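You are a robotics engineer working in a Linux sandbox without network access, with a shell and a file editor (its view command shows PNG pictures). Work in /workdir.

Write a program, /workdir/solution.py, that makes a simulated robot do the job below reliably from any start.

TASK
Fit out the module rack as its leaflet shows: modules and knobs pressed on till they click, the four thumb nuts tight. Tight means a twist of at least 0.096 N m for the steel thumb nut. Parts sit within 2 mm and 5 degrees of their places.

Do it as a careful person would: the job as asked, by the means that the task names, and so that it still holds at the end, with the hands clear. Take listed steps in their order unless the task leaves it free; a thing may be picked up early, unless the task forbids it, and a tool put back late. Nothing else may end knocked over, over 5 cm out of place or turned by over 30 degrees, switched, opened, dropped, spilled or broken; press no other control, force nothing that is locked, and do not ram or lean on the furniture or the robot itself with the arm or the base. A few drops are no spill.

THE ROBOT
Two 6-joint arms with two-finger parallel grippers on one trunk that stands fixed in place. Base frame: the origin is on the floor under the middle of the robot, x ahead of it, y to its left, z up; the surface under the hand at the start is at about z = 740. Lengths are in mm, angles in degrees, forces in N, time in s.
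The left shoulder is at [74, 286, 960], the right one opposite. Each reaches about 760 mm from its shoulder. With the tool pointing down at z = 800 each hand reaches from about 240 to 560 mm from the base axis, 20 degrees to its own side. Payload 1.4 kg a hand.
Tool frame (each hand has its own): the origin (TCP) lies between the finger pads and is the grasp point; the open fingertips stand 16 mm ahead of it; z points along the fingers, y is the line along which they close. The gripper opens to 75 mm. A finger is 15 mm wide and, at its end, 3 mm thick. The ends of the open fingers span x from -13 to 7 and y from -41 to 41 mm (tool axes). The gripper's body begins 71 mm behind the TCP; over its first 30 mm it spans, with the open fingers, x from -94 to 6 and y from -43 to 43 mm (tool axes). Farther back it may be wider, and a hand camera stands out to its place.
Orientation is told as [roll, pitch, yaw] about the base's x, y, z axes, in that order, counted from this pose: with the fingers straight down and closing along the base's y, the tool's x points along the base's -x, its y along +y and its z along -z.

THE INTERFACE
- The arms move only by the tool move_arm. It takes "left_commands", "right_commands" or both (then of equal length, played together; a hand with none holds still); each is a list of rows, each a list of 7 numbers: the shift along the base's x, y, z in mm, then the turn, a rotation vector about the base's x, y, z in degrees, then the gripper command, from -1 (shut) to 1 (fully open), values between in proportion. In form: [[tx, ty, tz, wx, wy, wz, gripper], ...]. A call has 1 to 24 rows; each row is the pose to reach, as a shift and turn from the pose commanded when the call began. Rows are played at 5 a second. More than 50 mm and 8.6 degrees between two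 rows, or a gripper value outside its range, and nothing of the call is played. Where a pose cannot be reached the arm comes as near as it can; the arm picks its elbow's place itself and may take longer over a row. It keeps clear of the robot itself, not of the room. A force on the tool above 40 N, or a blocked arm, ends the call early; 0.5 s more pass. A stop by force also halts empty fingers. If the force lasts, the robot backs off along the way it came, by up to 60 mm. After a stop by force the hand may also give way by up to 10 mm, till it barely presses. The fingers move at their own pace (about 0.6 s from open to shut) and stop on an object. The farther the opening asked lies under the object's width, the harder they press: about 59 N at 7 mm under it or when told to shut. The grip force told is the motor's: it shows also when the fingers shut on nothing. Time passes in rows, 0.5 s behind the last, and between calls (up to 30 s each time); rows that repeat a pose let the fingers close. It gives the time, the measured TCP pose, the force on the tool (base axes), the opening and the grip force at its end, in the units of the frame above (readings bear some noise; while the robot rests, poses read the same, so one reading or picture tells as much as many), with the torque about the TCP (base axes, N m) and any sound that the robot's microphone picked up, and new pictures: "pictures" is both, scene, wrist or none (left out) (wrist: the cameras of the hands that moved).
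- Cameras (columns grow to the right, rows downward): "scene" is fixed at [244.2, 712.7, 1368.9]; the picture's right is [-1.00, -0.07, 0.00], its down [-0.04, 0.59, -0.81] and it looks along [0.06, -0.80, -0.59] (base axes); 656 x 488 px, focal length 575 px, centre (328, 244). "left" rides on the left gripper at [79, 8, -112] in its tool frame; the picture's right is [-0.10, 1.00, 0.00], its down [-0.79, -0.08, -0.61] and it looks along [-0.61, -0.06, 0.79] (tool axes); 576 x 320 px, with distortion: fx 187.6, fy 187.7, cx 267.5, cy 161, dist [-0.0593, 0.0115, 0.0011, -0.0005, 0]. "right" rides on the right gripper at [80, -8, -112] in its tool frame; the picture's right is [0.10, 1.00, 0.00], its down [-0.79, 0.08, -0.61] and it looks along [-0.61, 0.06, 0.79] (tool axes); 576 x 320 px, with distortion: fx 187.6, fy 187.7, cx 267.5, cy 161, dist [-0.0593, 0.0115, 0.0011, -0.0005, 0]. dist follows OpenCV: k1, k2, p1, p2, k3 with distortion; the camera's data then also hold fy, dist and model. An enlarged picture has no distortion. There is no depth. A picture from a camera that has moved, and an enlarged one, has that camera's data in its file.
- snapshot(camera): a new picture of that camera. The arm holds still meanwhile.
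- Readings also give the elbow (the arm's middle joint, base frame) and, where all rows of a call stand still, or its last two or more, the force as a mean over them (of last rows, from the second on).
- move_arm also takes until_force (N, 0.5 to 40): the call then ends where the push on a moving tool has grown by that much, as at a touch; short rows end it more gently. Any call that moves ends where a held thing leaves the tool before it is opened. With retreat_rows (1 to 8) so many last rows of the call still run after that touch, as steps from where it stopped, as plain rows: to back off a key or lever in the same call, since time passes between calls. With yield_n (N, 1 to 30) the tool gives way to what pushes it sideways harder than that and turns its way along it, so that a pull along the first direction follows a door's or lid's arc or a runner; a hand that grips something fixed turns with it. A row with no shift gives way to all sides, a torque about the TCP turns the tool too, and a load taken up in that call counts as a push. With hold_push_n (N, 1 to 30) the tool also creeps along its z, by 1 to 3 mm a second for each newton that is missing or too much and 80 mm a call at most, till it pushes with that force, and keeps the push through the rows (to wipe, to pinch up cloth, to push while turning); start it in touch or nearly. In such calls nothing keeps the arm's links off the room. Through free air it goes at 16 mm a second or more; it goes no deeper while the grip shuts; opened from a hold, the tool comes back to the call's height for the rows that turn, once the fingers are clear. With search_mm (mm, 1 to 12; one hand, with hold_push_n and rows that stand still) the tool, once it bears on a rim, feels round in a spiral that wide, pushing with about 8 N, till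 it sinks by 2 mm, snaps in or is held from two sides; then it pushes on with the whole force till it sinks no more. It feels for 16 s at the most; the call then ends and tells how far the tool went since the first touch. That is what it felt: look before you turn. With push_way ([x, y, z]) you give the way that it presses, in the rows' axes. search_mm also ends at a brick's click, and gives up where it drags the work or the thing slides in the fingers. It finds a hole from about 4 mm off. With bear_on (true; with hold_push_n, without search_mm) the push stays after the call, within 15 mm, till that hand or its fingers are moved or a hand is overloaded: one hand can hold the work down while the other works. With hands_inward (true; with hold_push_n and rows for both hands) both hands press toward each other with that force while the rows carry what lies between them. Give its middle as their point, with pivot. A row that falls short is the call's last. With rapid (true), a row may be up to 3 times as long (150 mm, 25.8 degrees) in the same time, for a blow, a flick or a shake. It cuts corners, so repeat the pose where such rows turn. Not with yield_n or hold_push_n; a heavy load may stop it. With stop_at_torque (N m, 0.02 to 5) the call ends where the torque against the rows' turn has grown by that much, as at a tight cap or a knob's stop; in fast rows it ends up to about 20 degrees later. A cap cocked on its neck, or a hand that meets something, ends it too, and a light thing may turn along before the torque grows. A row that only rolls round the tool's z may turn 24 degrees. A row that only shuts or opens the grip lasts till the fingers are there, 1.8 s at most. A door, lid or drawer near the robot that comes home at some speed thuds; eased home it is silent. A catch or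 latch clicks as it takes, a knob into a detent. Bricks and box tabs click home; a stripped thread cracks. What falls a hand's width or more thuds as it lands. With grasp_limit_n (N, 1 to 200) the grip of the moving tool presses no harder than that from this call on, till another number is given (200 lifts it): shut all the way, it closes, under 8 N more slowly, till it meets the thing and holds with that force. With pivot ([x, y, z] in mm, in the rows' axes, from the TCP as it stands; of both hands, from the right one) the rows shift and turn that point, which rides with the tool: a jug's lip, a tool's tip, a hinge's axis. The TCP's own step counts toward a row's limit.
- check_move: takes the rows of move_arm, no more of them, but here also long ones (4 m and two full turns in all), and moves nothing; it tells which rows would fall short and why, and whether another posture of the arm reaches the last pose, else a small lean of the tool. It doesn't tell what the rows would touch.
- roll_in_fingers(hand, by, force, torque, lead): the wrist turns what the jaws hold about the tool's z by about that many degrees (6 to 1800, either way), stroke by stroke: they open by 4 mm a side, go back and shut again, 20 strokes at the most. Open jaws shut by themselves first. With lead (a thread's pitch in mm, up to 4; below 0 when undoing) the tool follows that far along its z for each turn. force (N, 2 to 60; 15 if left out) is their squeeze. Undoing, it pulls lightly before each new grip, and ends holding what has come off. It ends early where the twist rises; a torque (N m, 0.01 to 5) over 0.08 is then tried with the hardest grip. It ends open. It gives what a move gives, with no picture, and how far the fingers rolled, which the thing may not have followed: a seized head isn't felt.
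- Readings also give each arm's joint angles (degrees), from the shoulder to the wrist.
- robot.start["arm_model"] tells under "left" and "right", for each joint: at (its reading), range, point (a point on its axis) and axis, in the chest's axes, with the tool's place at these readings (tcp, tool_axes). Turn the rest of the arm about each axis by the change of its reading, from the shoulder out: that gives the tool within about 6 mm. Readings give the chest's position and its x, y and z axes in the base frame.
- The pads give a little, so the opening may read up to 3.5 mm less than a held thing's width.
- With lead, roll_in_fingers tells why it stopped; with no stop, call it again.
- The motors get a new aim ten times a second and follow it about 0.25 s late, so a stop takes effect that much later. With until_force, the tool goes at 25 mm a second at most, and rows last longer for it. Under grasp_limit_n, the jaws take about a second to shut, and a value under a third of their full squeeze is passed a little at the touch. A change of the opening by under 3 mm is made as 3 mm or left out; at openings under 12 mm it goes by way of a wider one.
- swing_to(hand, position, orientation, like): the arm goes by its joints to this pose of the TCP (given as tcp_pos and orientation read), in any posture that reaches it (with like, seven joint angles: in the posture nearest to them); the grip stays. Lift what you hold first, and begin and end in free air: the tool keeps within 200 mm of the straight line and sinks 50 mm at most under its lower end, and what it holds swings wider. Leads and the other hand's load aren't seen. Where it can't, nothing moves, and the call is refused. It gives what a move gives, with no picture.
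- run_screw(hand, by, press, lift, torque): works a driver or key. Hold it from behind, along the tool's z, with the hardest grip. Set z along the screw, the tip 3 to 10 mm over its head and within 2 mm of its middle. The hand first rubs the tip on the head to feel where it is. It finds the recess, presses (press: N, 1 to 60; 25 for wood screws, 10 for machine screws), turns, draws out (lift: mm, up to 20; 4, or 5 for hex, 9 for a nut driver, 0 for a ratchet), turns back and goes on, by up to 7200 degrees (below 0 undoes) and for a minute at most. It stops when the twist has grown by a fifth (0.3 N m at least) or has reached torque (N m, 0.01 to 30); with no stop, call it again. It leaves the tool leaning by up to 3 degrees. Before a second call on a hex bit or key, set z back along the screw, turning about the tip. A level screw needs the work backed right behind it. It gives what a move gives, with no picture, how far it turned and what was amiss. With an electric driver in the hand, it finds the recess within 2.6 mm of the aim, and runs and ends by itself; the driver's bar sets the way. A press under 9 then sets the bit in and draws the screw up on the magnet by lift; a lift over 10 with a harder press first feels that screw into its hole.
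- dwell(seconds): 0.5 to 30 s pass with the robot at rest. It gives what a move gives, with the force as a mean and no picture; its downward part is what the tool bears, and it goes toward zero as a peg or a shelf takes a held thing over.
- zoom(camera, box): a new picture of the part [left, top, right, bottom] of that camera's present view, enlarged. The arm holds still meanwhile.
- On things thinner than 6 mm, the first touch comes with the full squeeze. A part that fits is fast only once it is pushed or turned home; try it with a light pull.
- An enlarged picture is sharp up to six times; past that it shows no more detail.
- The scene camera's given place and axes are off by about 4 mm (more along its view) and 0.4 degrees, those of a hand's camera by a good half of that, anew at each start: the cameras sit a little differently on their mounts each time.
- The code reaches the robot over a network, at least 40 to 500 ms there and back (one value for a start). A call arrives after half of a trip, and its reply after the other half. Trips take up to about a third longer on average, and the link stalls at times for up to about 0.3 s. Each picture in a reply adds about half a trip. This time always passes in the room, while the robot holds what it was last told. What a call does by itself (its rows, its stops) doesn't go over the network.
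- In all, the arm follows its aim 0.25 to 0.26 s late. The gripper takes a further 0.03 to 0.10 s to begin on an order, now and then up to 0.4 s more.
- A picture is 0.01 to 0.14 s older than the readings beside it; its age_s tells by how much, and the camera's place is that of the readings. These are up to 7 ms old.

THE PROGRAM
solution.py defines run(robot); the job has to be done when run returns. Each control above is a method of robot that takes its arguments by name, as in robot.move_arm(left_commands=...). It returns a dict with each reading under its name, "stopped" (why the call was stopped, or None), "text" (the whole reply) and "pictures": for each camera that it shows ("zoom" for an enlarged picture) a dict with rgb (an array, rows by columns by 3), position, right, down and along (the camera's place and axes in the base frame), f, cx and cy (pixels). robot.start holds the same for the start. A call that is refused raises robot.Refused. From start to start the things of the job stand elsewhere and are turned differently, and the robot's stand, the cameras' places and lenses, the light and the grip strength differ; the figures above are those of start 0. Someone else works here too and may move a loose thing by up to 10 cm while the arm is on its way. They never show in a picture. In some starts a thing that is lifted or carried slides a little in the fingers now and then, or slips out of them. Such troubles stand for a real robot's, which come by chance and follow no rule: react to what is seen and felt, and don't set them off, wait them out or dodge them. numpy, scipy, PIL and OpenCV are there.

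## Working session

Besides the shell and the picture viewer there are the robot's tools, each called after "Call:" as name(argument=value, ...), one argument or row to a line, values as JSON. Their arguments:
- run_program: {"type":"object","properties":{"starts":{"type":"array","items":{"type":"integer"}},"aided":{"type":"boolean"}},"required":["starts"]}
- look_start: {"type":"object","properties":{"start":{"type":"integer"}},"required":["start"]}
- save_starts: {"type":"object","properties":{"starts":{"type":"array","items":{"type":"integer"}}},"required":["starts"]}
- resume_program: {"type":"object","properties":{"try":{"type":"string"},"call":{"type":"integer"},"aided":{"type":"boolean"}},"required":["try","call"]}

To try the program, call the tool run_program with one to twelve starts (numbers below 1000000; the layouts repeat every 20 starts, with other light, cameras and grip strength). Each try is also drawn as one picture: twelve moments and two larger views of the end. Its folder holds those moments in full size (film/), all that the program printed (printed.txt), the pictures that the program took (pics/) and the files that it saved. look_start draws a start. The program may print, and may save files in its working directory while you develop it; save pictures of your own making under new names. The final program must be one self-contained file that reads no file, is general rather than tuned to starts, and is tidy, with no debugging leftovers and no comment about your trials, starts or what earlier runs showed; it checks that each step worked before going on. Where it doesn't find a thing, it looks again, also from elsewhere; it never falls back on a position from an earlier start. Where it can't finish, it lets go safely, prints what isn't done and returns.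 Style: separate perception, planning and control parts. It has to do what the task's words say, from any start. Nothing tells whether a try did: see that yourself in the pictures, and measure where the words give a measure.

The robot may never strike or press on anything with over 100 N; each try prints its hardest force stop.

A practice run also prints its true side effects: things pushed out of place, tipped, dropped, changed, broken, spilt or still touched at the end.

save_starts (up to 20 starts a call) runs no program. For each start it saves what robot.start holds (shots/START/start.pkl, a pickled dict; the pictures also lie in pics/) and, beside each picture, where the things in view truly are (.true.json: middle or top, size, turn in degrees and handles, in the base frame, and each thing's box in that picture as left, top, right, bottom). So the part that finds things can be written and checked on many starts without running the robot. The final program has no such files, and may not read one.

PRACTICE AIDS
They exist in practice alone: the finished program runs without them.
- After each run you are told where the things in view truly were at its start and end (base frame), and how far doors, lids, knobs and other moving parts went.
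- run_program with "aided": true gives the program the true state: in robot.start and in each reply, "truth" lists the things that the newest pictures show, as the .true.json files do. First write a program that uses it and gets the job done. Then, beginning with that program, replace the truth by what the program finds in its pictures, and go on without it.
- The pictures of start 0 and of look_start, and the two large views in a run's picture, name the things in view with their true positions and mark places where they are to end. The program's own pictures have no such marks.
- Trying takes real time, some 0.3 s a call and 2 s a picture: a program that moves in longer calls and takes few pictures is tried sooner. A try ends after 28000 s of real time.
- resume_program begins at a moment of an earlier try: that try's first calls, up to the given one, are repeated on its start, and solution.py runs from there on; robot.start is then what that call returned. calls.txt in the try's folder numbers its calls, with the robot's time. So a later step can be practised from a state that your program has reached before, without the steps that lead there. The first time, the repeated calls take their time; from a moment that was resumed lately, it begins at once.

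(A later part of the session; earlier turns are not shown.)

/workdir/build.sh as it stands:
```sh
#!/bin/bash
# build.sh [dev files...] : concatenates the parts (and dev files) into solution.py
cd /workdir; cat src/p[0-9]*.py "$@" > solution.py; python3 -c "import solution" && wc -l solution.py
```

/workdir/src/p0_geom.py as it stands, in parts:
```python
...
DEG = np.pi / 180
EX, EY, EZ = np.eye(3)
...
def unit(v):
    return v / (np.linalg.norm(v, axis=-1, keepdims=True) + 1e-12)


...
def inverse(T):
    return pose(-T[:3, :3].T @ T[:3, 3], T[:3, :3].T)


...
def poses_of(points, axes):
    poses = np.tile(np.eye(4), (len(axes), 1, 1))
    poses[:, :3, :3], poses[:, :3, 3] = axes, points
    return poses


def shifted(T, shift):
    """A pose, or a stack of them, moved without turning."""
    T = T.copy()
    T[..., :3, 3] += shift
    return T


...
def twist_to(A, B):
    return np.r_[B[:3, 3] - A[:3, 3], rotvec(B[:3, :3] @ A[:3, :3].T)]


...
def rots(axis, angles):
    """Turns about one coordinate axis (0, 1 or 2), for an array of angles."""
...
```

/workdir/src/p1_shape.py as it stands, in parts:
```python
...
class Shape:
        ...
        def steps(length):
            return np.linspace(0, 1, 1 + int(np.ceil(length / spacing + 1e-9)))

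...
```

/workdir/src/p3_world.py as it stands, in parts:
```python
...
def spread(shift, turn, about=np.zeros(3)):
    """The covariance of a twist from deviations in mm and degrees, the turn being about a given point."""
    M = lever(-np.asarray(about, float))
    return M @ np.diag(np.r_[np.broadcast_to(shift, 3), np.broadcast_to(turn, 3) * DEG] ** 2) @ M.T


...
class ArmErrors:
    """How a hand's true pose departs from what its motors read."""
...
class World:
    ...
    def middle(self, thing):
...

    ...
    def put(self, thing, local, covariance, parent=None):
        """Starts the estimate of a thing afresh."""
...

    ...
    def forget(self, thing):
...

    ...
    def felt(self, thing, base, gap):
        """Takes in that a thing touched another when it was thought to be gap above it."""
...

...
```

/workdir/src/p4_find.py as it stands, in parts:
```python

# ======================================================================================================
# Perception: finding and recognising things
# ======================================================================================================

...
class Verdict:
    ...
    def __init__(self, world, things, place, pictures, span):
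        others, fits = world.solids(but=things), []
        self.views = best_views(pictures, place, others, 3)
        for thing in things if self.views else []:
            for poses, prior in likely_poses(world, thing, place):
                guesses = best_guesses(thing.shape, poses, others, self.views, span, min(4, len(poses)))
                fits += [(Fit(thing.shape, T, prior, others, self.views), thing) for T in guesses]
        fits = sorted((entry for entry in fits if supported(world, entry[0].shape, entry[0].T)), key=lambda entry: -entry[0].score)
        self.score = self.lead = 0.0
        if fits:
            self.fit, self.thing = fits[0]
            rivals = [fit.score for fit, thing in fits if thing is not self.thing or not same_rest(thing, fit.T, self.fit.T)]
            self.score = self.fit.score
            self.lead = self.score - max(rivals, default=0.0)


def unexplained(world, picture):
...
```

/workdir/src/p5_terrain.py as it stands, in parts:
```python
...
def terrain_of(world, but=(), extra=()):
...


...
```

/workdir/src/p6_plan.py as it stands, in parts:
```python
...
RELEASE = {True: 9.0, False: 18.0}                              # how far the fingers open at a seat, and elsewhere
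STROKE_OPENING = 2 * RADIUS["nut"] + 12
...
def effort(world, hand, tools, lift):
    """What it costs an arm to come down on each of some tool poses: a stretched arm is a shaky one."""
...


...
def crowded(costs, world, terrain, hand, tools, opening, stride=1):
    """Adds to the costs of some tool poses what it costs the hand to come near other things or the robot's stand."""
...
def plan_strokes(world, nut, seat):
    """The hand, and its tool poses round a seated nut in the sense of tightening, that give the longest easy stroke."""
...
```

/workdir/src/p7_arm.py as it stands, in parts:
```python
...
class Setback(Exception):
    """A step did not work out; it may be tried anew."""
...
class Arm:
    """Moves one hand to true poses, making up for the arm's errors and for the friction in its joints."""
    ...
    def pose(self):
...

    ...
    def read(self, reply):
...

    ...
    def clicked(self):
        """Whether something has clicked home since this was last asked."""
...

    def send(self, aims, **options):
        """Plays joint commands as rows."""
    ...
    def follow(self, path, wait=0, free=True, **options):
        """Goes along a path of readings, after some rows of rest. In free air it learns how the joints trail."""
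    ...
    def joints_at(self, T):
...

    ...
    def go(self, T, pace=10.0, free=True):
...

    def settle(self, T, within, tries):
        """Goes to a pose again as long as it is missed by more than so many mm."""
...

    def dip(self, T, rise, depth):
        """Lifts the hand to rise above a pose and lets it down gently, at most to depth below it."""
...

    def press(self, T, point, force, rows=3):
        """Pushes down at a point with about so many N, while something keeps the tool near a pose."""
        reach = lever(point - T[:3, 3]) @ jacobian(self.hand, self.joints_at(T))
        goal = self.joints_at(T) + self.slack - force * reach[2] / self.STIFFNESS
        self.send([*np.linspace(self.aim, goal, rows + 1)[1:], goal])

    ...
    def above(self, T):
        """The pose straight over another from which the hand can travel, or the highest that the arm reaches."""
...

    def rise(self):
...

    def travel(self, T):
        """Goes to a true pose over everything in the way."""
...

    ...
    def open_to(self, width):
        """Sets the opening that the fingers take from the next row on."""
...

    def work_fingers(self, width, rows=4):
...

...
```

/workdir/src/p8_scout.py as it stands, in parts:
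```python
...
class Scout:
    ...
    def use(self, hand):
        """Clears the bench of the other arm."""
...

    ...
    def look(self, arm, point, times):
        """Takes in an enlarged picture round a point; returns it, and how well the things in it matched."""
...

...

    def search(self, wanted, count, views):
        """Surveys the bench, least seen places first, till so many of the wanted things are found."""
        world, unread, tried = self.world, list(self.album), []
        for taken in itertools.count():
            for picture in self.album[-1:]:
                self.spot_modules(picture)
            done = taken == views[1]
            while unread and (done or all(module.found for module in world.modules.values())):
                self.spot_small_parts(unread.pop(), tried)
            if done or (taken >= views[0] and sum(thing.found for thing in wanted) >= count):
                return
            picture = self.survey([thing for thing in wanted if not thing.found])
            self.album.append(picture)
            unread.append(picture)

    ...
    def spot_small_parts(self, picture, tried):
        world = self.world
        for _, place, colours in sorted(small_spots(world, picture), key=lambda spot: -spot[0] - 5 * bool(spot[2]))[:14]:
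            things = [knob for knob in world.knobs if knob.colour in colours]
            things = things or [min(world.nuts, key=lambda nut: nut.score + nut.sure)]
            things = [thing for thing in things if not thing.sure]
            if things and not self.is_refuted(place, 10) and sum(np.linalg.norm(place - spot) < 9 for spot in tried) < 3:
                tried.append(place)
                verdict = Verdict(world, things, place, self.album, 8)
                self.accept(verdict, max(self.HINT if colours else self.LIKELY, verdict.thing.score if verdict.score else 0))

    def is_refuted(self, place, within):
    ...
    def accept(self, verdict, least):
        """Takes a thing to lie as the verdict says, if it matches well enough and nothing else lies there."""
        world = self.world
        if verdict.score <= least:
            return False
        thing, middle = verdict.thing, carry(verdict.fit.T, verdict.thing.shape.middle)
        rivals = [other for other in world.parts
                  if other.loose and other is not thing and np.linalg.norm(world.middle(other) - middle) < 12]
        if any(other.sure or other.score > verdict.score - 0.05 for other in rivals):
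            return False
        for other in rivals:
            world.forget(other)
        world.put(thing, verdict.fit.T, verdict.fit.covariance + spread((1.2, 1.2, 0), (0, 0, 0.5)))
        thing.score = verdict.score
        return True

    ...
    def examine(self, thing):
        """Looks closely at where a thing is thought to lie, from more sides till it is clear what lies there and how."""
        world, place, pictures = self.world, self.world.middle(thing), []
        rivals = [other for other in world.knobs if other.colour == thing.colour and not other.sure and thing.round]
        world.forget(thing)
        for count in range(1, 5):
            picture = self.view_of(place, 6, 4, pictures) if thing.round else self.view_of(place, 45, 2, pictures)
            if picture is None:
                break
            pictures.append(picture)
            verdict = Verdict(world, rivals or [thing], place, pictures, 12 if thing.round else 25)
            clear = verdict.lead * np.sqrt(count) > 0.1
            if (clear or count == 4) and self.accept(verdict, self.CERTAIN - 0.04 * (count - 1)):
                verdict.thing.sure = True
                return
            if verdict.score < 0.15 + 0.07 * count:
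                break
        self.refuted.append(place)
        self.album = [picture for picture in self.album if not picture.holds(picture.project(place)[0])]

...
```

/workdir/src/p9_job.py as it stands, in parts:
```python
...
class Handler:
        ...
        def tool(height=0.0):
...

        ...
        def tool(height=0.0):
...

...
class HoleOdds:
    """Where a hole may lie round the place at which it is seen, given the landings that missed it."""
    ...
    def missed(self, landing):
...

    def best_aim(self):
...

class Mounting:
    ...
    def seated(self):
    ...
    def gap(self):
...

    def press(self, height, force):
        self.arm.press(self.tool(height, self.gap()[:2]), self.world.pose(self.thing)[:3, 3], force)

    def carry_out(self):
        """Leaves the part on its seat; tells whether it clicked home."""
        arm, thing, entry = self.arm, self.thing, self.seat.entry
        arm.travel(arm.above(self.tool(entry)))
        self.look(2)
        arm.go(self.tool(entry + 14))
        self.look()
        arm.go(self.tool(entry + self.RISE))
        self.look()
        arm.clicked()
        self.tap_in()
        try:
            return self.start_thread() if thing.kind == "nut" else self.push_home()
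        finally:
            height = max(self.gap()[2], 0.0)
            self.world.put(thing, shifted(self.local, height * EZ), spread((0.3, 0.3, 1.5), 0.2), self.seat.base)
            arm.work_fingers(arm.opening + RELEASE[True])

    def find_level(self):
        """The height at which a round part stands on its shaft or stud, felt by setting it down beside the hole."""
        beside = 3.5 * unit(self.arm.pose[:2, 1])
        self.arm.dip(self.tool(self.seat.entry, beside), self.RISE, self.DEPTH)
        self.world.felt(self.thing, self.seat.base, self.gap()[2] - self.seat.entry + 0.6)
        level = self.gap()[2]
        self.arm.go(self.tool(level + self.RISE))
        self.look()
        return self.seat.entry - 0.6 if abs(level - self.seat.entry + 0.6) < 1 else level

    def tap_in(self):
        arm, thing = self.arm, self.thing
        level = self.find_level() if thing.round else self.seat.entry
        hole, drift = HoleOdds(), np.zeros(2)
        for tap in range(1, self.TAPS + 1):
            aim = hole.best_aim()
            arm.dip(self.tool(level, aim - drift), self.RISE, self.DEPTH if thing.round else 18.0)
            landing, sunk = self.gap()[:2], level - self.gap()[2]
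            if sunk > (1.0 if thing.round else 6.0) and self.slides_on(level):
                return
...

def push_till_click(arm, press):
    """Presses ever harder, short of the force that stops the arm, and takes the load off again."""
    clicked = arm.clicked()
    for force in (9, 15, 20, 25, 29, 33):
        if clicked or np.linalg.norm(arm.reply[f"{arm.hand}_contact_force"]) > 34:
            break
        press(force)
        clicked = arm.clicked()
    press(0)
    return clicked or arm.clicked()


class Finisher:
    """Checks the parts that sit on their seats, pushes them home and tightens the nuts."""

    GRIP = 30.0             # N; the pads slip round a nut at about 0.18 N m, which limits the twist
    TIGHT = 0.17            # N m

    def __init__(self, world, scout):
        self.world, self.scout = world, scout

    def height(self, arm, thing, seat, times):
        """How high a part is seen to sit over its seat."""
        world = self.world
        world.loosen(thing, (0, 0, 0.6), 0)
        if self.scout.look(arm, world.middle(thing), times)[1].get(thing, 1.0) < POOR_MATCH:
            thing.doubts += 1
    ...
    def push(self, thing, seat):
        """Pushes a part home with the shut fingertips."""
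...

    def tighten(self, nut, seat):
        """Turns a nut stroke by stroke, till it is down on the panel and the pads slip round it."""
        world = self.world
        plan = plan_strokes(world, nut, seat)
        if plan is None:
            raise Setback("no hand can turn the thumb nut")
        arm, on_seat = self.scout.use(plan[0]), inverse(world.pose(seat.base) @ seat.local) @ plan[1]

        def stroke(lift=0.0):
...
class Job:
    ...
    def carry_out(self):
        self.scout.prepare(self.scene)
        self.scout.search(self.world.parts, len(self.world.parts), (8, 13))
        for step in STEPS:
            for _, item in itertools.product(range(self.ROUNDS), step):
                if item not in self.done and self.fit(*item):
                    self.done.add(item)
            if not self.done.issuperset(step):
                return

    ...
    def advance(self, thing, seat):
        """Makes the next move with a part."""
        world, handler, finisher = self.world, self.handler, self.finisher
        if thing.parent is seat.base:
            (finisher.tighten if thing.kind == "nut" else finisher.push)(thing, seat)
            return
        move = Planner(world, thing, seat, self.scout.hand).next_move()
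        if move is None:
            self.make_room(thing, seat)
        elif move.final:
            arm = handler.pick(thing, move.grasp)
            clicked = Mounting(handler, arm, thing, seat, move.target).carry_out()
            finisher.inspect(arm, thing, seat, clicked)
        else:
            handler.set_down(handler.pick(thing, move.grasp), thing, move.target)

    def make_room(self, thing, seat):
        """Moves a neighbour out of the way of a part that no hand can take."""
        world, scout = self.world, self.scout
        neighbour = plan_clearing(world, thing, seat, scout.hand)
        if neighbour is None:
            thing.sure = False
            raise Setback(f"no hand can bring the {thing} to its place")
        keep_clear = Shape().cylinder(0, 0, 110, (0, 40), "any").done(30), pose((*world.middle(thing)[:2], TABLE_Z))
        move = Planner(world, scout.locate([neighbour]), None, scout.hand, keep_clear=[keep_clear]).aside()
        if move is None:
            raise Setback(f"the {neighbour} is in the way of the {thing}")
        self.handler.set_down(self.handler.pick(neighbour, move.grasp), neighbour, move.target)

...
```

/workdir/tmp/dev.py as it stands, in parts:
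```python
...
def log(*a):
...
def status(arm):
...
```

View /workdir/tmp/a.png

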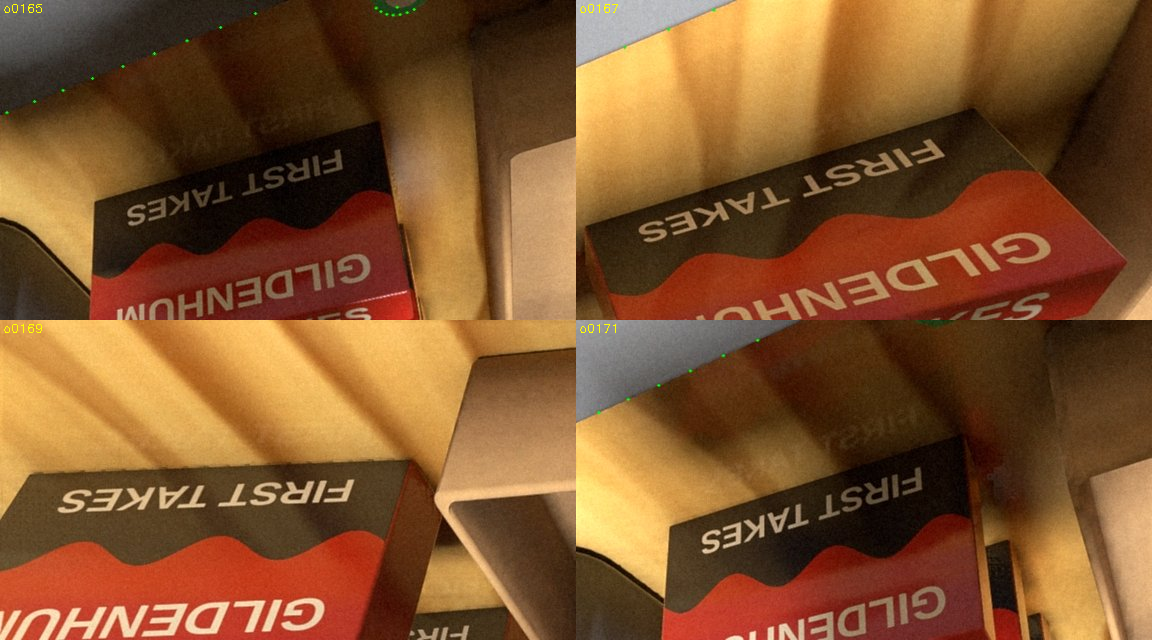

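```bash
cd /workdir && grep -v "verdict\|  see " runs/022_start62/trace.txt | cut -c1-170 | awk '/FIT nut blue/{p=1} p' | grep -v "stroke\|height\|  go " | head -60;  grep "stroke\|height" runs/022_start62/trace.txt | awk '/height/{h=$3} /stroke/{for(i=1;i<=NF;i++) if($i=="Mz") printf "%s:%s ", h, $(i+1)} END{print ""}' | fold -w 200
```

```text
[465] FIT nut blue True 998.70 cpu 7.86
[469]  examined thumb nut [ 116.  -102.7   -1.2] a90 0.73
[469]  PLAN thumb nut via cost 20.8 right w18/34 yaw1 tilt25 roll15 -> [ -46. -185.    9.] a90 yaw-56 tilt26 roll0 cpu 1
[476]    dip [ 0.  -1.1  4.4  0.2 -0.5  0.2] F[4.8 2.5 4.2] Mz -0.05 op 34.6
[477]    dip [ 0.7  0.3  6.6  0.3 -0.7  0.3] F[-3.5 -3.   3.8] Mz 0.02 op 34.6
[478]    dip [ 1.4  1.   6.6  0.4 -0.8  0.1] F[-5.2 -3.7  4.6] Mz 0.01 op 34.6
[479]    dip [-0.7  0.1  6.8  0.1 -0.2 -0. ] F[0.9 0.3 4.9] Mz -0.01 op 34.6
[480]    fingers F[1.1 0.7 3.8] Mz -0.02 op 17.8 moved [ 1.3  0.8 -0.8]
[483]  PICKED thumb nut [ 1.   0.2  2.5 -0.2  1.1 -0.4] 1035.70
[489]    dip [-0.7 -0.1  0.3  0.2 -0.4  0.2] F[1.3 0.7 2.4] Mz 0.02 op 17.8
[490]    fingers F[-1.1 -1.6  1.4] Mz 0.02 op 35.6 moved [-1.1 -1.3 -2.8]
[491]  SET thumb nut 1049.80
[493]  examined thumb nut [-158.6 -139.9    6.4] a0 0.67
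[493]  PLAN thumb nut final cost 1.4 left w18/34 yaw-158 tilt8 roll0 -> [-60. -21.  66.] a0 yaw2 tilt8 roll-0 cpu 0
[501]    dip [ 0.2 -1.5 -0.3 -0.1  0.1 -0.1] F[-1.  -0.1  1.2] Mz -0.04 op 33.8
[502]    fingers F[ 0.8 -0.7  1.3] Mz -0.02 op 17.6 moved [-0.2  0.2 -1.3]
[505]  PICKED thumb nut [ 0.1 -0.  -1.7  0.1 -0.6 -0. ] 1075.40
[513]    dip [-0.  -3.7 -3.2 -0.3 -0.2 -0.4] gap [-0.1 -0.3  5.1] F[ 2.6 -1.8  4.8] Mz 0.06 op 17.6
[513]    felt -2.60
[516]    dip [ 0.6  0.5  2.6  0.2 -0.   0. ] gap [ 0.7  0.6 10.3] F[ 6.3 -3.2  7.4] Mz 0.01 op 17.6
[519]    dip [-0.2 -1.5  1.6 -0.3 -0.4 -0.2] gap [-0.2  2.   9.9] F[ 1.3 -2.   6.1] Mz 0.01 op 17.6
[519]    felt 2.21
[522]    dip [ 2.5 -1.4  1.9 -0.4 -0.9 -0.1] gap [ 2.4 -1.8  9.6] F[ 1.7 -1.5  7. ] Mz 0.03 op 17.6
[525]    dip [ 3.5 -0.2  0.6 -0.3 -1.2 -0.2] gap [3.7 3.2 8.9] F[-4.1  1.9  3.9] Mz 0.0 op 17.6
[525]    felt 1.18
[528]    dip [ 1.9 -1.9  1.6 -0.4 -0.7  0.1] gap [ 0.9 -1.6  9.3] F[ 3.2 -0.6  5.2] Mz -0.01 op 17.6
[531]    dip [ 1.6 -2.6  0.3 -0.4 -0.8 -0.2] gap [1.7 0.8 8.6] F[ 2.4 -2.2  4.3] Mz 0.02 op 17.6
[531]    felt 0.91
[534]    dip [ 1.4 -0.6 -2.7 -0.2 -0.4  0.2] gap [0.2 0.1 5. ] F[1.2 1.2 3.3] Mz -0.02 op 17.6
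[535]    press 3.00 [-0.5  0.2  0.6 -0.1 -0.2  0.2] gap [-0.2  0.3  4.8] F[-5.3  3.9  0.9] Mz 0.02 op 17.6
[538]    press 0.00 [-0.8 -0.9  0.3 -0.1  0.1 -0.1] gap [0.2 0.5 4.1] F[ 2.2 -1.9 -1.1] Mz -0.03 op 17.6
[539]    fingers F[ 2.4 -2.8  0.6] Mz -0.02 op 26.5 moved [ 0. -0.  0.]
[539]  MOUNTED thumb nut False 1122.20
[541]  STROKES left 15 yaw75 tilt8 roll0 yaw-135 tilt8 roll0
[620] PRINT Setback: the thumb nut does not get tight.
[621]  STROKES left 15 yaw75 tilt8 roll0 yaw-135 tilt8 roll0
[693] PRINT Setback: the thumb nut does not get tight.
[694]  STROKES left 15 yaw75 tilt8 roll0 yaw-135 tilt8 roll0
[765] PRINT Setback: the thumb nut does not get tight.
[766]  STROKES left 15 yaw75 tilt8 roll0 yaw-135 tilt8 roll0
[843] PRINT Setback: the thumb nut does not get tight.
[844]  STROKES left 15 yaw75 tilt8 roll0 yaw-135 tilt8 roll0
[916] PRINT Setback: the thumb nut does not get tight.
[917]  STROKES left 15 yaw75 tilt8 roll0 yaw-135 tilt8 roll0
[1004] PRINT Setback: the thumb nut does not get tight.
[1005]  STROKES left 15 yaw75 tilt8 roll0 yaw-135 tilt8 roll0
[1092] PRINT Setback: the thumb nut does not get tight.
[1092] FIT nut yellow False 2775.60 cpu 63.15
[1097]  examined thumb nut [ -41.9 -190.2    8.8] a90 0.65
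[1097]  PLAN thumb nut via cost 9.6 right w18/34 yaw-58 tilt-30 roll0 -> [ -81. -156.    2.] a20 yaw49 tilt40 roll0 cpu 1
[1104]    dip [-1.7  0.1 -0.2 -0.1  0.2  0.3] F[-2.9 -1.2  3.4] Mz -0.02 op 34.8
[1105]    fingers F[-4.  -0.2  2.1] Mz -0.01 op 17.6 moved [0.3 0.1 0.5]
[1108]  PICKED thumb nut [-1.4  0.2 -0.5  0.1 -1.1 -0.2] 2805.10
[1114]    dip [ 4.8  4.1  1.2  1.2 -0.9  0.1] F[-1.9  0.   4.5] Mz -0.04 op 17.6
[1115]    fingers F[ 0.6 -0.9  4.8] Mz 0.0 op 35.6 moved [-0.   0.   0.2]
[1116]  SET thumb nut 2820.60
[1118]  examined thumb nut [ -76.8 -156.3    6.5] a0 0.64
[1118]  PLAN thumb nut final cost 1.2 left w18/34 yaw-153 tilt7 roll0 -> [-60. -63.  66.] a0 yaw-14 tilt8 roll0 cpu 0
[1126]    dip [-0.3  0.3 -0.5 -0.1 -0.2  0.2] F[-0.4  0.2  1.6] Mz -0.04 op 33.8
[1127]    fingers F[-1.8  2.   2.4] Mz -0.03 op 17.8 moved [-0.5  0.7 -0.8]
4.11:0.07 3.64:0.03 3.20:0.06 2.73:0.08 2.29:0.04 1.84:0.1 1.41:0.02 0.95:0.07 0.49:0.05 0.06:0.08 -0.22:0.12 -0.21:0.16 -0.20:0.12 -0.26:0.16 -0.31:0.14 -0.22:0.13 -0.24:0.13 -0.19:0.16 -0.22:0.14 -0
.20:0.13 -0.21:0.12 -0.20:0.17 -0.28:0.16 -0.27:0.17 -0.28:0.15 -0.27:0.2 -0.28:0.14 -0.24:0.13 -0.29:0.15 -0.28:0.09 -0.29:0.13 -0.30:0.14 -0.26:0.16 -0.24:0.14 -0.27:0.17 -0.29:0.14 -0.22:0.16 -0.27
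:0.19 -0.24:0.18 4.61:0.05 4.10:0.1 3.63:0.06 3.21:0.07 2.69:0.06 2.27:0.07 1.81:0.06 1.30:0.05 0.91:0.07 0.49:0.28 0.21:0.26 4.40:0.07 3.89:0.09 3.45:0.1 3.01:0.05 2.57:0.09 2.14:0.07 1.61:0.02 1.17:
0.08 0.75:0.04 0.24:0.12 -0.10:0.12 -0.06:0.17 -0.07:0.16 -0.07:0.13 -0.05:0.13 -0.06:0.14 -0.01:0.13 -0.04:0.17 -0.06:0.12 -0.10:0.15 -0.09:0.08 -0.04:0.12 -0.06:0.14 -0.08:0.1 -0.06:0.12 -0.03:0.14 
-0.07:0.14 -0.03:0.16 -0.07:0.09 -0.05:0.12 -0.07:0.14 -0.03:0.15 -0.06:0.13 -0.08:0.13 -0.06:0.12 -0.08:0.17 -0.08:0.14 -0.05:0.13 -0.06:0.16 -0.08:0.14 -0.08:0.15 -0.09:0.15 -0.08:0.14 -0.05:0.15 -0
.12:0.14 -0.06:0.14 -0.09:0.13 -0.05:0.06 -0.11:0.12 -0.10:0.15 -0.03:0.16 -0.11:0.13 -0.10:0.16 -0.10:0.15 -0.09:0.16 -0.11:0.13 -0.12:0.11 -0.06:0.18 -0.10:0.17 -0.07:0.14 -0.10:0.11 -0.08:0.14 -0.1
1:0.16 -0.07:0.12 -0.10:0.16 -0.10:0.13 -0.21:0.15 -0.10:0.13 -0.09:0.11 -0.13:0.15 -0.10:0.14 -0.09:0.12 -0.12:0.11 -0.15:0.14 -0.12:0.1 -0.11:0.13 -0.11:0.12 -0.11:0.11 -0.12:0.1 -0.12:0.17 -0.14:0.
0 -0.13:0.12 -0.13:0.13 -0.11:0.14 -0.14:0.1 -0.10:0.15 -0.13:0.14 -0.11:0.15 -0.12:0.05 -0.17:0.15 -0.14:0.15 -0.14:0.15 -0.14:0.14 -0.13:0.13 -0.13:0.11 -0.10:0.17 -0.14:0.12 -0.13:0.14 -0.14:0.17 -
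0.13:0.14 -0.15:0.14 -0.15:0.12 -0.15:0.14 -0.14:0.12 -0.16:0.13 -0.12:0.14 -0.16:0.16 -0.11:0.12 -0.14:0.14 -0.13:0.17 -0.19:0.16 -0.18:0.09 -0.17:0.17 -0.19:0.16 -0.21:0.16 -0.17:0.12 -0.16:0.15 -0.
17:0.1 -0.18:0.14 -0.16:0.14 -0.17:0.15 -0.19:0.11 -0.21:0.14 -0.20:0.13 -0.18:0.15 -0.16:0.15 -0.20:0.17 -0.21:0.1 -0.17:0.13 -0.17:0.15 -0.17:0.12 -0.16:0.13 -0.21:0.13 -0.21:0.12 -0.23:0.12 -0.19:0
.16 -0.22:0.15 -0.21:0.17 -0.20:0.14 -0.23:0.14 -0.20:0.14 -0.17:0.16 -0.25:0.12 -0.19:0.16 -0.18:0.2 -0.22:0.13 -0.26:0.11 -0.21:0.14 -0.21:0.12 -0.21:0.13 -0.19:0.17 -0.25:0.11 -0.19:0.14 -0.19:0.09
 4.31:0.1 3.88:0.08 3.34:0.08 2.87:0.04 2.46:0.06 1.92:0.07 1.47:0.05 1.08:0.06 0.58:0.06 0.08:0.17 
```

```bash
cd /workdir
python3 - <<'E'
def sub(path, old, new):
    s=open(path).read(); assert s.count(old)==1,(path,old[:60],s.count(old)); open(path,'w').write(s.replace(old,new))
p='/workdir/src/p7_arm.py'
sub(p,"        goal = self.joints_at(T) + self.slack - force * reach[2] / self.STIFFNESS\n",
"        goal = self.joints_at(T) + self.slack - force * reach[2] * (1 / self.STIFFNESS + self.errors.values[ArmErrors.FLEX] / 1000)\n")
p='/workdir/src/p8_scout.py'
sub(p,'''        self.scout.prepare''' if 0 else '''    def search(self, wanted, count, views):
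''','''    def take_stock(self):
        """Finds all the parts, so that no hand runs into one; what is not plain from afar is looked at closely."""
        parts = self.world.parts
        for views in ((8, 12), (0, 4), (0, 3)):
            self.search(parts, len(parts), views)
            for thing in parts:
                if thing.found and not thing.sure and thing.score < (0.8 if thing.kind == "nut" else 0.65):
                    self.examine(thing)

    def search(self, wanted, count, views):
''')
sub(p,'''                self.accept(verdict, max(self.HINT if colours else self.LIKELY, verdict.thing.score if verdict.score else 0))
''','''                if verdict.score and verdict.merit > verdict.thing.score:
                    self.accept(verdict, self.HINT if colours else self.LIKELY)
''')
sub(p,"other.score > verdict.score - 0.05","other.score > verdict.merit - 0.05")
sub(p,"        thing.score = verdict.score\n","        thing.score = verdict.merit\n")
sub(p,'''            clear = verdict.lead * np.sqrt(count) > 0.1
            if (clear or count == 4) and self.accept(verdict, self.CERTAIN - 0.04 * (count - 1)):
''','''            clear = verdict.lead > (0.1, 0.07, 0.055, 0.03)[count - 1]
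            if clear and self.accept(verdict, self.CERTAIN - (0.015 if thing.kind == "nut" else 0.04) * (count - 1)):
''')
sub('/workdir/src/p4_find.py','''            self.lead = self.score - max(rivals, default=0.0)
''','''            self.lead = self.score - max(rivals, default=0.0)
        self.merit = self.score + min(self.lead, 0.15)
''')
p='/workdir/src/p9_job.py'
sub(p,"        self.scout.search(self.world.parts, len(self.world.parts), (8, 13))\n","        self.scout.take_stock()\n")
s=open(p).read()
a=s.index("    def press(self, height, force):"); b=s.index("def push_till_click")
s=s[:a]+'''    def press(self, height, force):
        self.arm.press(self.tool(height), self.seated()[:3, 3] + height * EZ, force)

    def carry_out(self):
        """Leaves the part on its seat; tells whether it clicked home."""
        arm, thing, entry = self.arm, self.thing, self.seat.entry
        arm.travel(arm.above(self.tool(entry)))
        self.look(2)
        arm.go(self.tool(entry + 14))
        self.look()
        arm.go(self.tool(entry + self.RISE))
        self.look()
        arm.clicked()
        self.tap_in()
        try:
            return thing.kind != "nut" and push_till_click(arm, lambda force: self.press(0.0, force))
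        finally:
            height = max(self.gap()[2], 0.0)
            self.world.put(thing, shifted(self.local, height * EZ), spread((0.3, 0.3, 1.5), 0.2), self.seat.base)
            arm.work_fingers(arm.opening + RELEASE[True])

    def find_level(self):
        """The height at which a round part stands on its shaft or stud, felt by setting it down beside the hole."""
        beside = 3.5 * unit(self.arm.pose[:2, 1])
        for offset in (beside, -beside, 1.5 * beside):
            self.arm.dip(self.tool(self.seat.entry, offset), self.RISE, self.DEPTH)
            if 1.8 < np.linalg.norm(self.gap()[:2]) < 7:
                break
        self.world.felt(self.thing, self.seat.base, self.gap()[2] - self.seat.entry + 0.3)
        return self.look_again(self.gap()[2])

    def look_again(self, level):
        """Lifts the part off a level for another look; returns that level as it is then reckoned."""
        self.arm.go(self.tool(level + self.RISE))
        before = self.gap()[2]
        self.look()
        change = self.gap()[2] - before
        return level + change if abs(change) < 1.5 else level

    def tap_in(self):
        arm, thing = self.arm, self.thing
        levels = [self.find_level() if thing.round else self.seat.entry]
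        hole, drift = HoleOdds(), np.zeros(2)
        for tap in range(1, self.TAPS + 1):
            aim, level = hole.best_aim(), np.median(levels[-3:])
            arm.dip(self.tool(level, aim - drift), self.RISE, self.DEPTH if thing.round else 18.0)
            landing, height = self.gap()[:2], self.gap()[2]
            if level - height > (1.5 if thing.round else 6.0) and self.goes_on(level):
                return
            hole.missed(landing)
            drift = np.clip(drift + max(1 / (tap + 1), 0.25) * (landing - aim), -4, 4)
            if not thing.round:
                self.look_again(level)
            elif height > level + 3 or tap % 14 == 0:
                self.look_again(max(height, level))
                levels = [self.find_level()]
            elif tap % 7 == 0:
                levels = [self.look_again(level)]
            elif height > level - 1.5:
                levels.append(height)
        raise Setback(f"the {thing} does not find its seat")

    def goes_on(self, level):
        """Whether the part, having sunk a little, goes on down under a light push."""
        if self.thing.kind == "module":
            self.arm.go(self.tool(4.0), 6.0, free=False)
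            self.press(4.0, 4.0)
            return self.gap()[2] < 7.5
        if self.thing.kind != "nut":
            self.press(level - self.seat.entry + 3.0, 3.0)
            return level - self.gap()[2] > 5.5
        if level - self.gap()[2] < 2.5:
            self.press(level - 3.5, 3.0)
        if level - self.gap()[2] < 2.5:
            return False
        self.start_thread()
        return level - self.gap()[2] > 2.7

    def start_thread(self):
        """Turns a nut that has sunk on its stud, pushing lightly, as far as the hand can."""
        arm, world = self.arm, self.world
        centre, start = pose(world.pose(self.thing)[:3, 3]), self.tool(self.gap()[2], self.gap()[:2])
        tools = centre @ poses_of(0.0, rots(2, -np.arange(6, 151, 6) * DEG)) @ inverse(centre) @ start
        costs = crowded(effort(world, arm.hand, tools, 20), world, terrain_of(world), arm.hand, tools, STROKE_OPENING)
        count = np.argmin(np.append(np.isfinite(costs), False))
        arm.follow([arm.joints_at(shifted(T, -5 * EZ)) for T in tools[:count]], free=False)
        arm.press(arm.pose, centre[:3, 3], 1.0, 1)


'''+s[b:]
a=s.index("    def tighten(self"); b=s.index("\n\n# ======",a)
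s=s[:a]+'''
class Tightening:
    """Turns a nut that sits on its stud, stroke by stroke, till it is tight."""

    GRIP = 30.0             # N, while the nut runs freely
    TWIST = 0.17            # N m, at which the last stroke ends

    def __init__(self, finisher, nut, seat):
        self.finisher, self.world, self.nut, self.seat = finisher, finisher.world, nut, seat
        plan = plan_strokes(self.world, nut, seat)
        if plan is None:
            raise Setback("no hand can turn the thumb nut")
        self.arm, self.on_seat = finisher.scout.use(plan[0]), inverse(self.world.pose(seat.base) @ seat.local) @ plan[1]

    def tools(self, lift=0.0):
        """The tool poses of a stroke round the nut at its present height."""
        return pose(self.world.pose(self.nut)[:3, 3] + lift * EZ, self.world.pose(self.seat.base)[:3, :3]) @ self.on_seat

    def approach(self):
        arm = self.arm
        arm.rise()
        arm.open_to(STROKE_OPENING)
        arm.travel(arm.above(self.tools()[0]))
        arm.go(self.tools(20)[0])
        self.finisher.height(arm, self.nut, self.seat, 4)
        arm.settle(self.tools(20)[0], 2.0, 1)
        arm.go(self.tools()[0], 5.0)

    def height(self):
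        """Brings the open fingers round the nut, and sees how far it still has to go."""
        self.arm.settle(self.tools()[0], 3.0, 2)
        height = self.finisher.height(self.arm, self.nut, self.seat, 5)
        if self.nut.doubts > 3:
            self.world.forget(self.nut)
            raise Setback("the thumb nut is not on its stud")
        return height

    def turn(self, push, rows, **options):
        """Shuts the fingers and turns through one stroke, in so many rows for each of its steps."""
        arm = self.arm
        aside = pose((np.clip((inverse(self.tools()[0]) @ arm.pose)[0, 3], -3, 3), 0, 0))
        path = [arm.joints_at(T @ aside) for T in self.tools(-push)]
        arm.open_to(0.0)
        arm.follow([q for a, b in zip(path, path[1:]) for q in np.linspace(a, b, rows + 1)[1:]], 5, False, **options)

    def turn_back(self):
        self.arm.open_to(STROKE_OPENING)
        self.arm.follow([self.arm.joints_at(T) for T in self.tools()[::-1]], 3, grasp_limit_n=Arm.FULL_GRIP, rapid=True)

    def carry_out(self):
        self.approach()
        sweep, turned = 15.0 * (len(self.on_seat) - 1), 0.0
        while turned < 3600:
            height = self.height()
            if height < 0.3:
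                break
            self.turn(5.0 * (height > 4), 1, grasp_limit_n=self.GRIP, rapid=True)
            self.turn_back()
            turned += sweep
        self.prove()
'''+s[b:]
s=s.replace('''    GRIP = 30.0             # N; the pads slip round a nut at about 0.18 N m, which limits the twist
    TIGHT = 0.17            # N m

''','').replace('''pushes them home and tightens the nuts."""''','''and pushes home those that have not clicked."""''')
s=s.replace('''        if thing.parent is seat.base:
            (finisher.tighten if thing.kind == "nut" else finisher.push)(thing, seat)
            return
''','''        if thing.parent is seat.base:
            return Tightening(finisher, thing, seat).carry_out() if thing.kind == "nut" else finisher.push(thing, seat)
''')
s=s.replace('''        if neighbour is None:
            thing.sure = False
''','''        if neighbour is None:
            scout.refuted.append(world.middle(thing))
            world.forget(thing)
''')
open(p,'w').write(s)
E
cat > tmp/tq.py <<'E'

COUNT=[0]
def prove(self):
    arm=self.arm; COUNT[0]+=1; full=self.on_seat
    def say(*a): log('TQ',*a,status(arm),'grip',arm.reply[arm.hand+'_grip_force'],'Mxyz',np.array(arm.reply[arm.hand+'_moment'])*100)
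    def stop(t):
        self.height(); q0=arm.pose
        try: self.turn(0,3,grasp_limit_n=200,stop_at_torque=t); say('nostop',t); self.turn_back()
        except Setback as e:
            say('stop',t,'after',twist_to(q0,arm.pose)[5]/DEG,e); arm.work_fingers(STROKE_OPENING); self.approach()
    def slip(g):
        self.height(); arm.work_fingers(STROKE_OPENING,1); arm.open_to(0); arm.send([arm.aim]*6,grasp_limit_n=g); say('shut',g)
        path=[arm.joints_at(T) for T in self.tools()]
        for k in range(0,len(path)-3,3):
            arm.follow([q for a,b in zip(path[k:k+3],path[k+1:k+4]) for q in np.linspace(a,b,4)[1:]],free=False); say(' slip',g,k,'lag',twist_to(arm.errors.tool(path[k+3],0.),arm.pose)[5]/DEG)
        self.turn_back()
    if COUNT[0]==1:
        for t in (.12,.17,.17,.25): stop(t)
        for g in (20,30,45): slip(g)
    elif COUNT[0]==2:
        stop(.17); stop(.17); slip(30); slip(200); slip(200); stop(.17); stop(.3); stop(.45)
    else: stop(.17); stop(.17)
    self.height(); self.nut.fitted=True
Tightening.prove=prove
E
./build.sh tmp/dev.py tmp/tq.py
```

```text
2692 solution.py
```

Call:
run_program(
  starts=[81,63,65,66],
)

```text
start 81: the program ran to its end; ended at 2115 s after 947 calls; force stops 0; side effects: none; picture: runs/023_start81/film.png
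truly, at the start (base frame, mm): red module middle [471.0, -225.0, 786.0], turned -90.0 degrees; large red knob middle [356.0, -131.0, 758.0], turned 89.0 degrees; small red knob middle [311.0, -109.0, 758.0], turned 4.0 degrees; steel thumb nut middle [261.0, -27.0, 756.0], turned 92.0 degrees; blue module middle [471.0, 190.0, 786.0], turned -90.0 degrees; large blue knob middle [283.0, 202.0, 758.0], turned -172.0 degrees; small blue knob middle [342.0, -205.0, 758.0], turned 13.0 degrees; steel thumb nut middle [420.0, 143.0, 756.0], turned -105.0 degrees; yellow module middle [471.0, -150.0, 786.0], turned -90.0 degrees; large yellow knob middle [308.0, -17.0, 758.0], turned 152.0 degrees; small yellow knob middle [419.0, -102.0, 758.0], turned -37.0 degrees; steel thumb nut middle [358.0, -25.0, 756.0], turned -121.0 degrees; green module middle [471.0, 265.0, 786.0], turned -90.0 degrees; large green knob middle [224.0, -141.0, 753.0], turned -50.0 degrees; small green knob middle [388.0, 335.0, 758.0], turned 6.0 degrees; steel thumb nut middle [324.0, -168.0, 756.0], turned -155.0 degrees
truly, at the end (base frame, mm): red module middle [461.0, 83.0, 799.0], turned -90.0 degrees; large red knob middle [435.0, 83.0, 826.0], turned 0.0 degrees; small red knob middle [507.0, 83.0, 826.0], turned 31.0 degrees; steel thumb nut middle [401.0, -43.0, 822.0], turned 18.0 degrees; blue module middle [461.0, 41.0, 799.0], turned -90.0 degrees; large blue knob middle [435.0, 41.0, 826.0], turned 123.0 degrees; small blue knob middle [507.0, 41.0, 826.0], turned 69.0 degrees; steel thumb nut middle [401.0, 83.0, 822.0], turned 170.0 degrees; yellow module middle [461.0, -1.0, 799.0], turned -90.0 degrees; large yellow knob middle [435.0, -1.0, 826.0], turned 104.0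 degrees; small yellow knob middle [507.0, -1.0, 826.0], turned -30.0 degrees; steel thumb nut middle [401.0, -1.0, 822.0], turned -91.0 degrees; green module middle [461.0, -43.0, 799.0], turned -90.0 degrees; large green knob middle [435.0, -43.0, 826.0], turned -42.0 degrees; small green knob middle [507.0, -43.0, 826.0], turned -96.0 degrees; steel thumb nut middle [401.0, 41.0, 822.0], turned 178.0 degrees
[947] The rack is fitted out.

start 63: the program ran to its end; ended at 2199 s after 1073 calls; force stops 0; side effects: none; picture: runs/023_start63/film.png
truly, at the start (base frame, mm): red module middle [473.0, -200.0, 770.0], turned -91.0 degrees; large red knob middle [303.0, 123.0, 758.0], turned -69.0 degrees; small red knob middle [231.0, 204.0, 758.0], turned -97.0 degrees; steel thumb nut middle [513.0, 160.0, 756.0], turned 35.0 degrees; blue module middle [421.0, 240.0, 786.0], turned -90.0 degrees; large blue knob middle [236.0, 270.0, 758.0], turned 90.0 degrees; small blue knob middle [205.0, -115.0, 758.0], turned 167.0 degrees; steel thumb nut middle [306.0, -112.0, 756.0], turned -105.0 degrees; yellow module middle [421.0, -100.0, 786.0], turned -90.0 degrees; large yellow knob middle [418.0, 196.0, 758.0], turned -93.0 degrees; small yellow knob middle [265.0, 219.0, 758.0], turned 148.0 degrees; steel thumb nut middle [209.0, 1.0, 756.0], turned -99.0 degrees; green module middle [304.0, 323.0, 770.0], turned 5.0 degrees; large green knob middle [279.0, -215.0, 758.0], turned 99.0 degrees; small green knob middle [459.0, 355.0, 758.0], turned -52.0 degrees; steel thumb nut middle [314.0, 77.0, 756.0], turned -78.0 degrees
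truly, at the end (base frame, mm): red module middle [411.0, 133.0, 799.0], turned -90.0 degrees; large red knob middle [385.0, 133.0, 826.0], turned 74.0 degrees; small red knob middle [231.0, 204.0, 758.0], turned -97.0 degrees; steel thumb nut middle [351.0, 134.0, 822.0], turned 103.0 degrees; blue module middle [411.0, 91.0, 799.0], turned -90.0 degrees; large blue knob middle [385.0, 91.0, 826.0], turned 161.0 degrees; small blue knob middle [205.0, -115.0, 758.0], turned 166.0 degrees; steel thumb nut middle [351.0, 50.0, 822.0], turned 19.0 degrees; yellow module middle [411.0, 49.0, 799.0], turned -90.0 degrees; large yellow knob middle [418.0, 196.0, 758.0], turned -93.0 degrees; small yellow knob middle [265.0, 219.0, 758.0], turned 147.0 degrees; steel thumb nut middle [351.0, 8.0, 822.0], turned -10.0 degrees; green module middle [411.0, 7.0, 799.0], turned -90.0 degrees; large green knob middle [279.0, -215.0, 758.0], turned 98.0 degrees; small green knob middle [459.0, 355.0, 758.0], turned -53.0 degrees; steel thumb nut middle [351.0, 92.0, 822.0], turned 71.0 degrees
[163] Setback: the fingers did not close on the yellow module as planned.
[675] Setback: the left arm stopped: stopped in row 9 (left hand): the arm was blocked; the commanded pose is now the measured one.
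[767] Setback: the thumb nut cannot be told from other things.
[993] Setback: the left hand does not see the rack.
[1009] Setback: the left hand does not see the rack.
[1025] Setback: the left hand does not see the rack.
[1041] Setback: the left hand does not see the rack.
[1057] Setback: the left hand does not see the rack.
[1073] Setback: the left hand does not see the rack.
ABORT

start 65: the program ran to its end; ended at 337 s after 198 calls; force stops 0; side effects: rack red module is still touched; picture: runs/023_start65/film.png
truly, at the start (base frame, mm): red module middle [521.0, -225.0, 786.0], turned -90.0 degrees; large red knob middle [404.0, 86.0, 758.0], turned -73.0 degrees; small red knob middle [442.0, 141.0, 758.0], turned 112.0 degrees; steel thumb nut middle [318.0, 150.0, 756.0], turned 23.0 degrees; blue module middle [521.0, 190.0, 786.0], turned -90.0 degrees; large blue knob middle [400.0, 195.0, 758.0], turned -71.0 degrees; small blue knob middle [388.0, -251.0, 758.0], turned -154.0 degrees; steel thumb nut middle [332.0, 19.0, 756.0], turned -167.0 degrees; yellow module middle [521.0, -150.0, 786.0], turned -90.0 degrees; large yellow knob middle [314.0, -27.0, 758.0], turned 30.0 degrees; small yellow knob middle [382.0, -29.0, 758.0], turned 97.0 degrees; steel thumb nut middle [384.0, -77.0, 756.0], turned -105.0 degrees; green module middle [419.0, 276.0, 770.0], turned 98.0 degrees; large green knob middle [321.0, -231.0, 758.0], turned 33.0 degrees; small green knob middle [461.0, 339.0, 758.0], turned -49.0 degrees; steel thumb nut middle [404.0, 16.0, 756.0], turned 42.0 degrees
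truly, at the end (base frame, mm): red module middle [511.0, 83.0, 799.0], turned -90.0 degrees; large red knob middle [404.0, 86.0, 758.0], turned -73.0 degrees; small red knob middle [442.0, 141.0, 758.0], turned 112.0 degrees; steel thumb nut middle [318.0, 150.0, 756.0], turned 23.0 degrees; blue module middle [521.0, 190.0, 786.0], turned -90.0 degrees; large blue knob middle [400.0, 195.0, 758.0], turned -71.0 degrees; small blue knob middle [388.0, -251.0, 758.0], turned -154.0 degrees; steel thumb nut middle [332.0, 19.0, 756.0], turned -167.0 degrees; yellow module middle [521.0, -150.0, 786.0], turned -90.0 degrees; large yellow knob middle [314.0, -27.0, 758.0], turned 30.0 degrees; small yellow knob middle [382.0, -29.0, 758.0], turned 97.0 degrees; steel thumb nut middle [384.0, -77.0, 756.0], turned -105.0 degrees; green module middle [418.0, 276.0, 770.0], turned 98.0 degrees; large green knob middle [321.0, -231.0, 758.0], turned 33.0 degrees; small green knob middle [461.0, 339.0, 758.0], turned -49.0 degrees; steel thumb nut middle [404.0, 16.0, 756.0], turned 42.0 degrees
[86] Setback: the right arm stopped: stopped in row 4 (right hand): the arm was blocked; the commanded pose is now the measured one.
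[102] Setback: the left arm stopped: stopped in row 4 (left hand): the arm was blocked (hand on something outside); the commanded pose is now the measured one.
[117] Setback: the left arm stopped: stopped in row 4 (left hand): the arm was blocked (hand on something outside); the commanded pose is now the measured one.
[130] Setback: the left arm stopped: stopped in row 4 (left hand): the arm was blocked (hand on something outside); the commanded pose is now the measured one.
[144] Setback: the left arm stopped: stopped in row 4 (left hand): the arm was blocked (hand on something outside); the commanded pose is now the measured one.
[158] Setback: the left arm stopped: stopped in row 4 (left hand): the arm was blocked (hand on something outside); the commanded pose is now the measured one.
[172] Setback: the left arm stopped: stopped in row 4 (left hand): the arm was blocked (hand on something outside); the commanded pose is now the measured one.
[186] Setback: the left arm stopped: stopped in row 4 (left hand): the arm was blocked (hand on something outside); the commanded pose is now the measured one.
[198] Setback: the left arm stopped: stopped in row 4 (left hand): the arm was blocked (hand on something outside); the commanded pose is now the measured one.
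ABORT

start 66: the program ran to its end; ended at 2320 s after 1226 calls; force stops 0; side effects: none; picture: runs/023_start66/film.png
truly, at the start (base frame, mm): red module middle [399.0, -254.0, 770.0], turned -96.0 degrees; large red knob middle [266.0, -3.0, 758.0], turned -104.0 degrees; small red knob middle [359.0, -50.0, 758.0], turned 47.0 degrees; steel thumb nut middle [257.0, 89.0, 756.0], turned -78.0 degrees; blue module middle [469.0, 216.0, 770.0], turned 22.0 degrees; large blue knob middle [277.0, 129.0, 758.0], turned -83.0 degrees; small blue knob middle [248.0, -137.0, 758.0], turned -57.0 degrees; steel thumb nut middle [565.0, -72.0, 756.0], turned -21.0 degrees; yellow module middle [471.0, -150.0, 786.0], turned -90.0 degrees; large yellow knob middle [304.0, 172.0, 758.0], turned -177.0 degrees; small yellow knob middle [351.0, -100.0, 758.0], turned -35.0 degrees; steel thumb nut middle [374.0, -157.0, 756.0], turned -21.0 degrees; green module middle [357.0, 290.0, 770.0], turned -174.0 degrees; large green knob middle [240.0, -206.0, 758.0], turned -175.0 degrees; small green knob middle [559.0, 308.0, 758.0], turned 51.0 degrees; steel thumb nut middle [470.0, -101.0, 756.0], turned 7.0 degrees
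truly, at the end (base frame, mm): red module middle [461.0, 83.0, 799.0], turned -90.0 degrees; large red knob middle [435.0, 83.0, 826.0], turned 12.0 degrees; small red knob middle [359.0, -50.0, 758.0], turned 47.0 degrees; steel thumb nut middle [401.0, 41.0, 822.0], turned -69.0 degrees; blue module middle [461.0, 41.0, 799.0], turned -90.0 degrees; large blue knob middle [435.0, 41.0, 826.0], turned -19.0 degrees; small blue knob middle [248.0, -137.0, 758.0], turned -57.0 degrees; steel thumb nut middle [401.0, -43.0, 822.0], turned 106.0 degrees; yellow module middle [461.0, -1.0, 799.0], turned -90.0 degrees; large yellow knob middle [304.0, 172.0, 758.0], turned -177.0 degrees; small yellow knob middle [351.0, -100.0, 758.0], turned -37.0 degrees; steel thumb nut middle [401.0, 83.0, 822.0], turned 58.0 degrees; green module middle [461.0, -43.0, 799.0], turned -90.0 degrees; large green knob middle [240.0, -206.0, 758.0], turned -175.0 degrees; small green knob middle [559.0, 308.0, 758.0], turned 51.0 degrees; steel thumb nut middle [401.0, -1.0, 822.0], turned -121.0 degrees
[142] Setback: the red module is not as it was last seen.
[757] Setback: the left arm stopped: row 8 (row 8: the arm would meet the other arm; short by 13.0 mm and 6.0 degrees).
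[854] Setback: the thumb nut cannot be told from other things.
[867] Setback: no hand can bring the thumb nut to its place.
[944] Setback: the thumb nut cannot be told from other things.
[1173] Setback: the right hand does not see the rack.
[1191] Setback: the left hand does not see the rack.
[1208] Setback: the left hand does not see the rack.
[1226] Setback: the left hand does not see the rack.
ABORT
```

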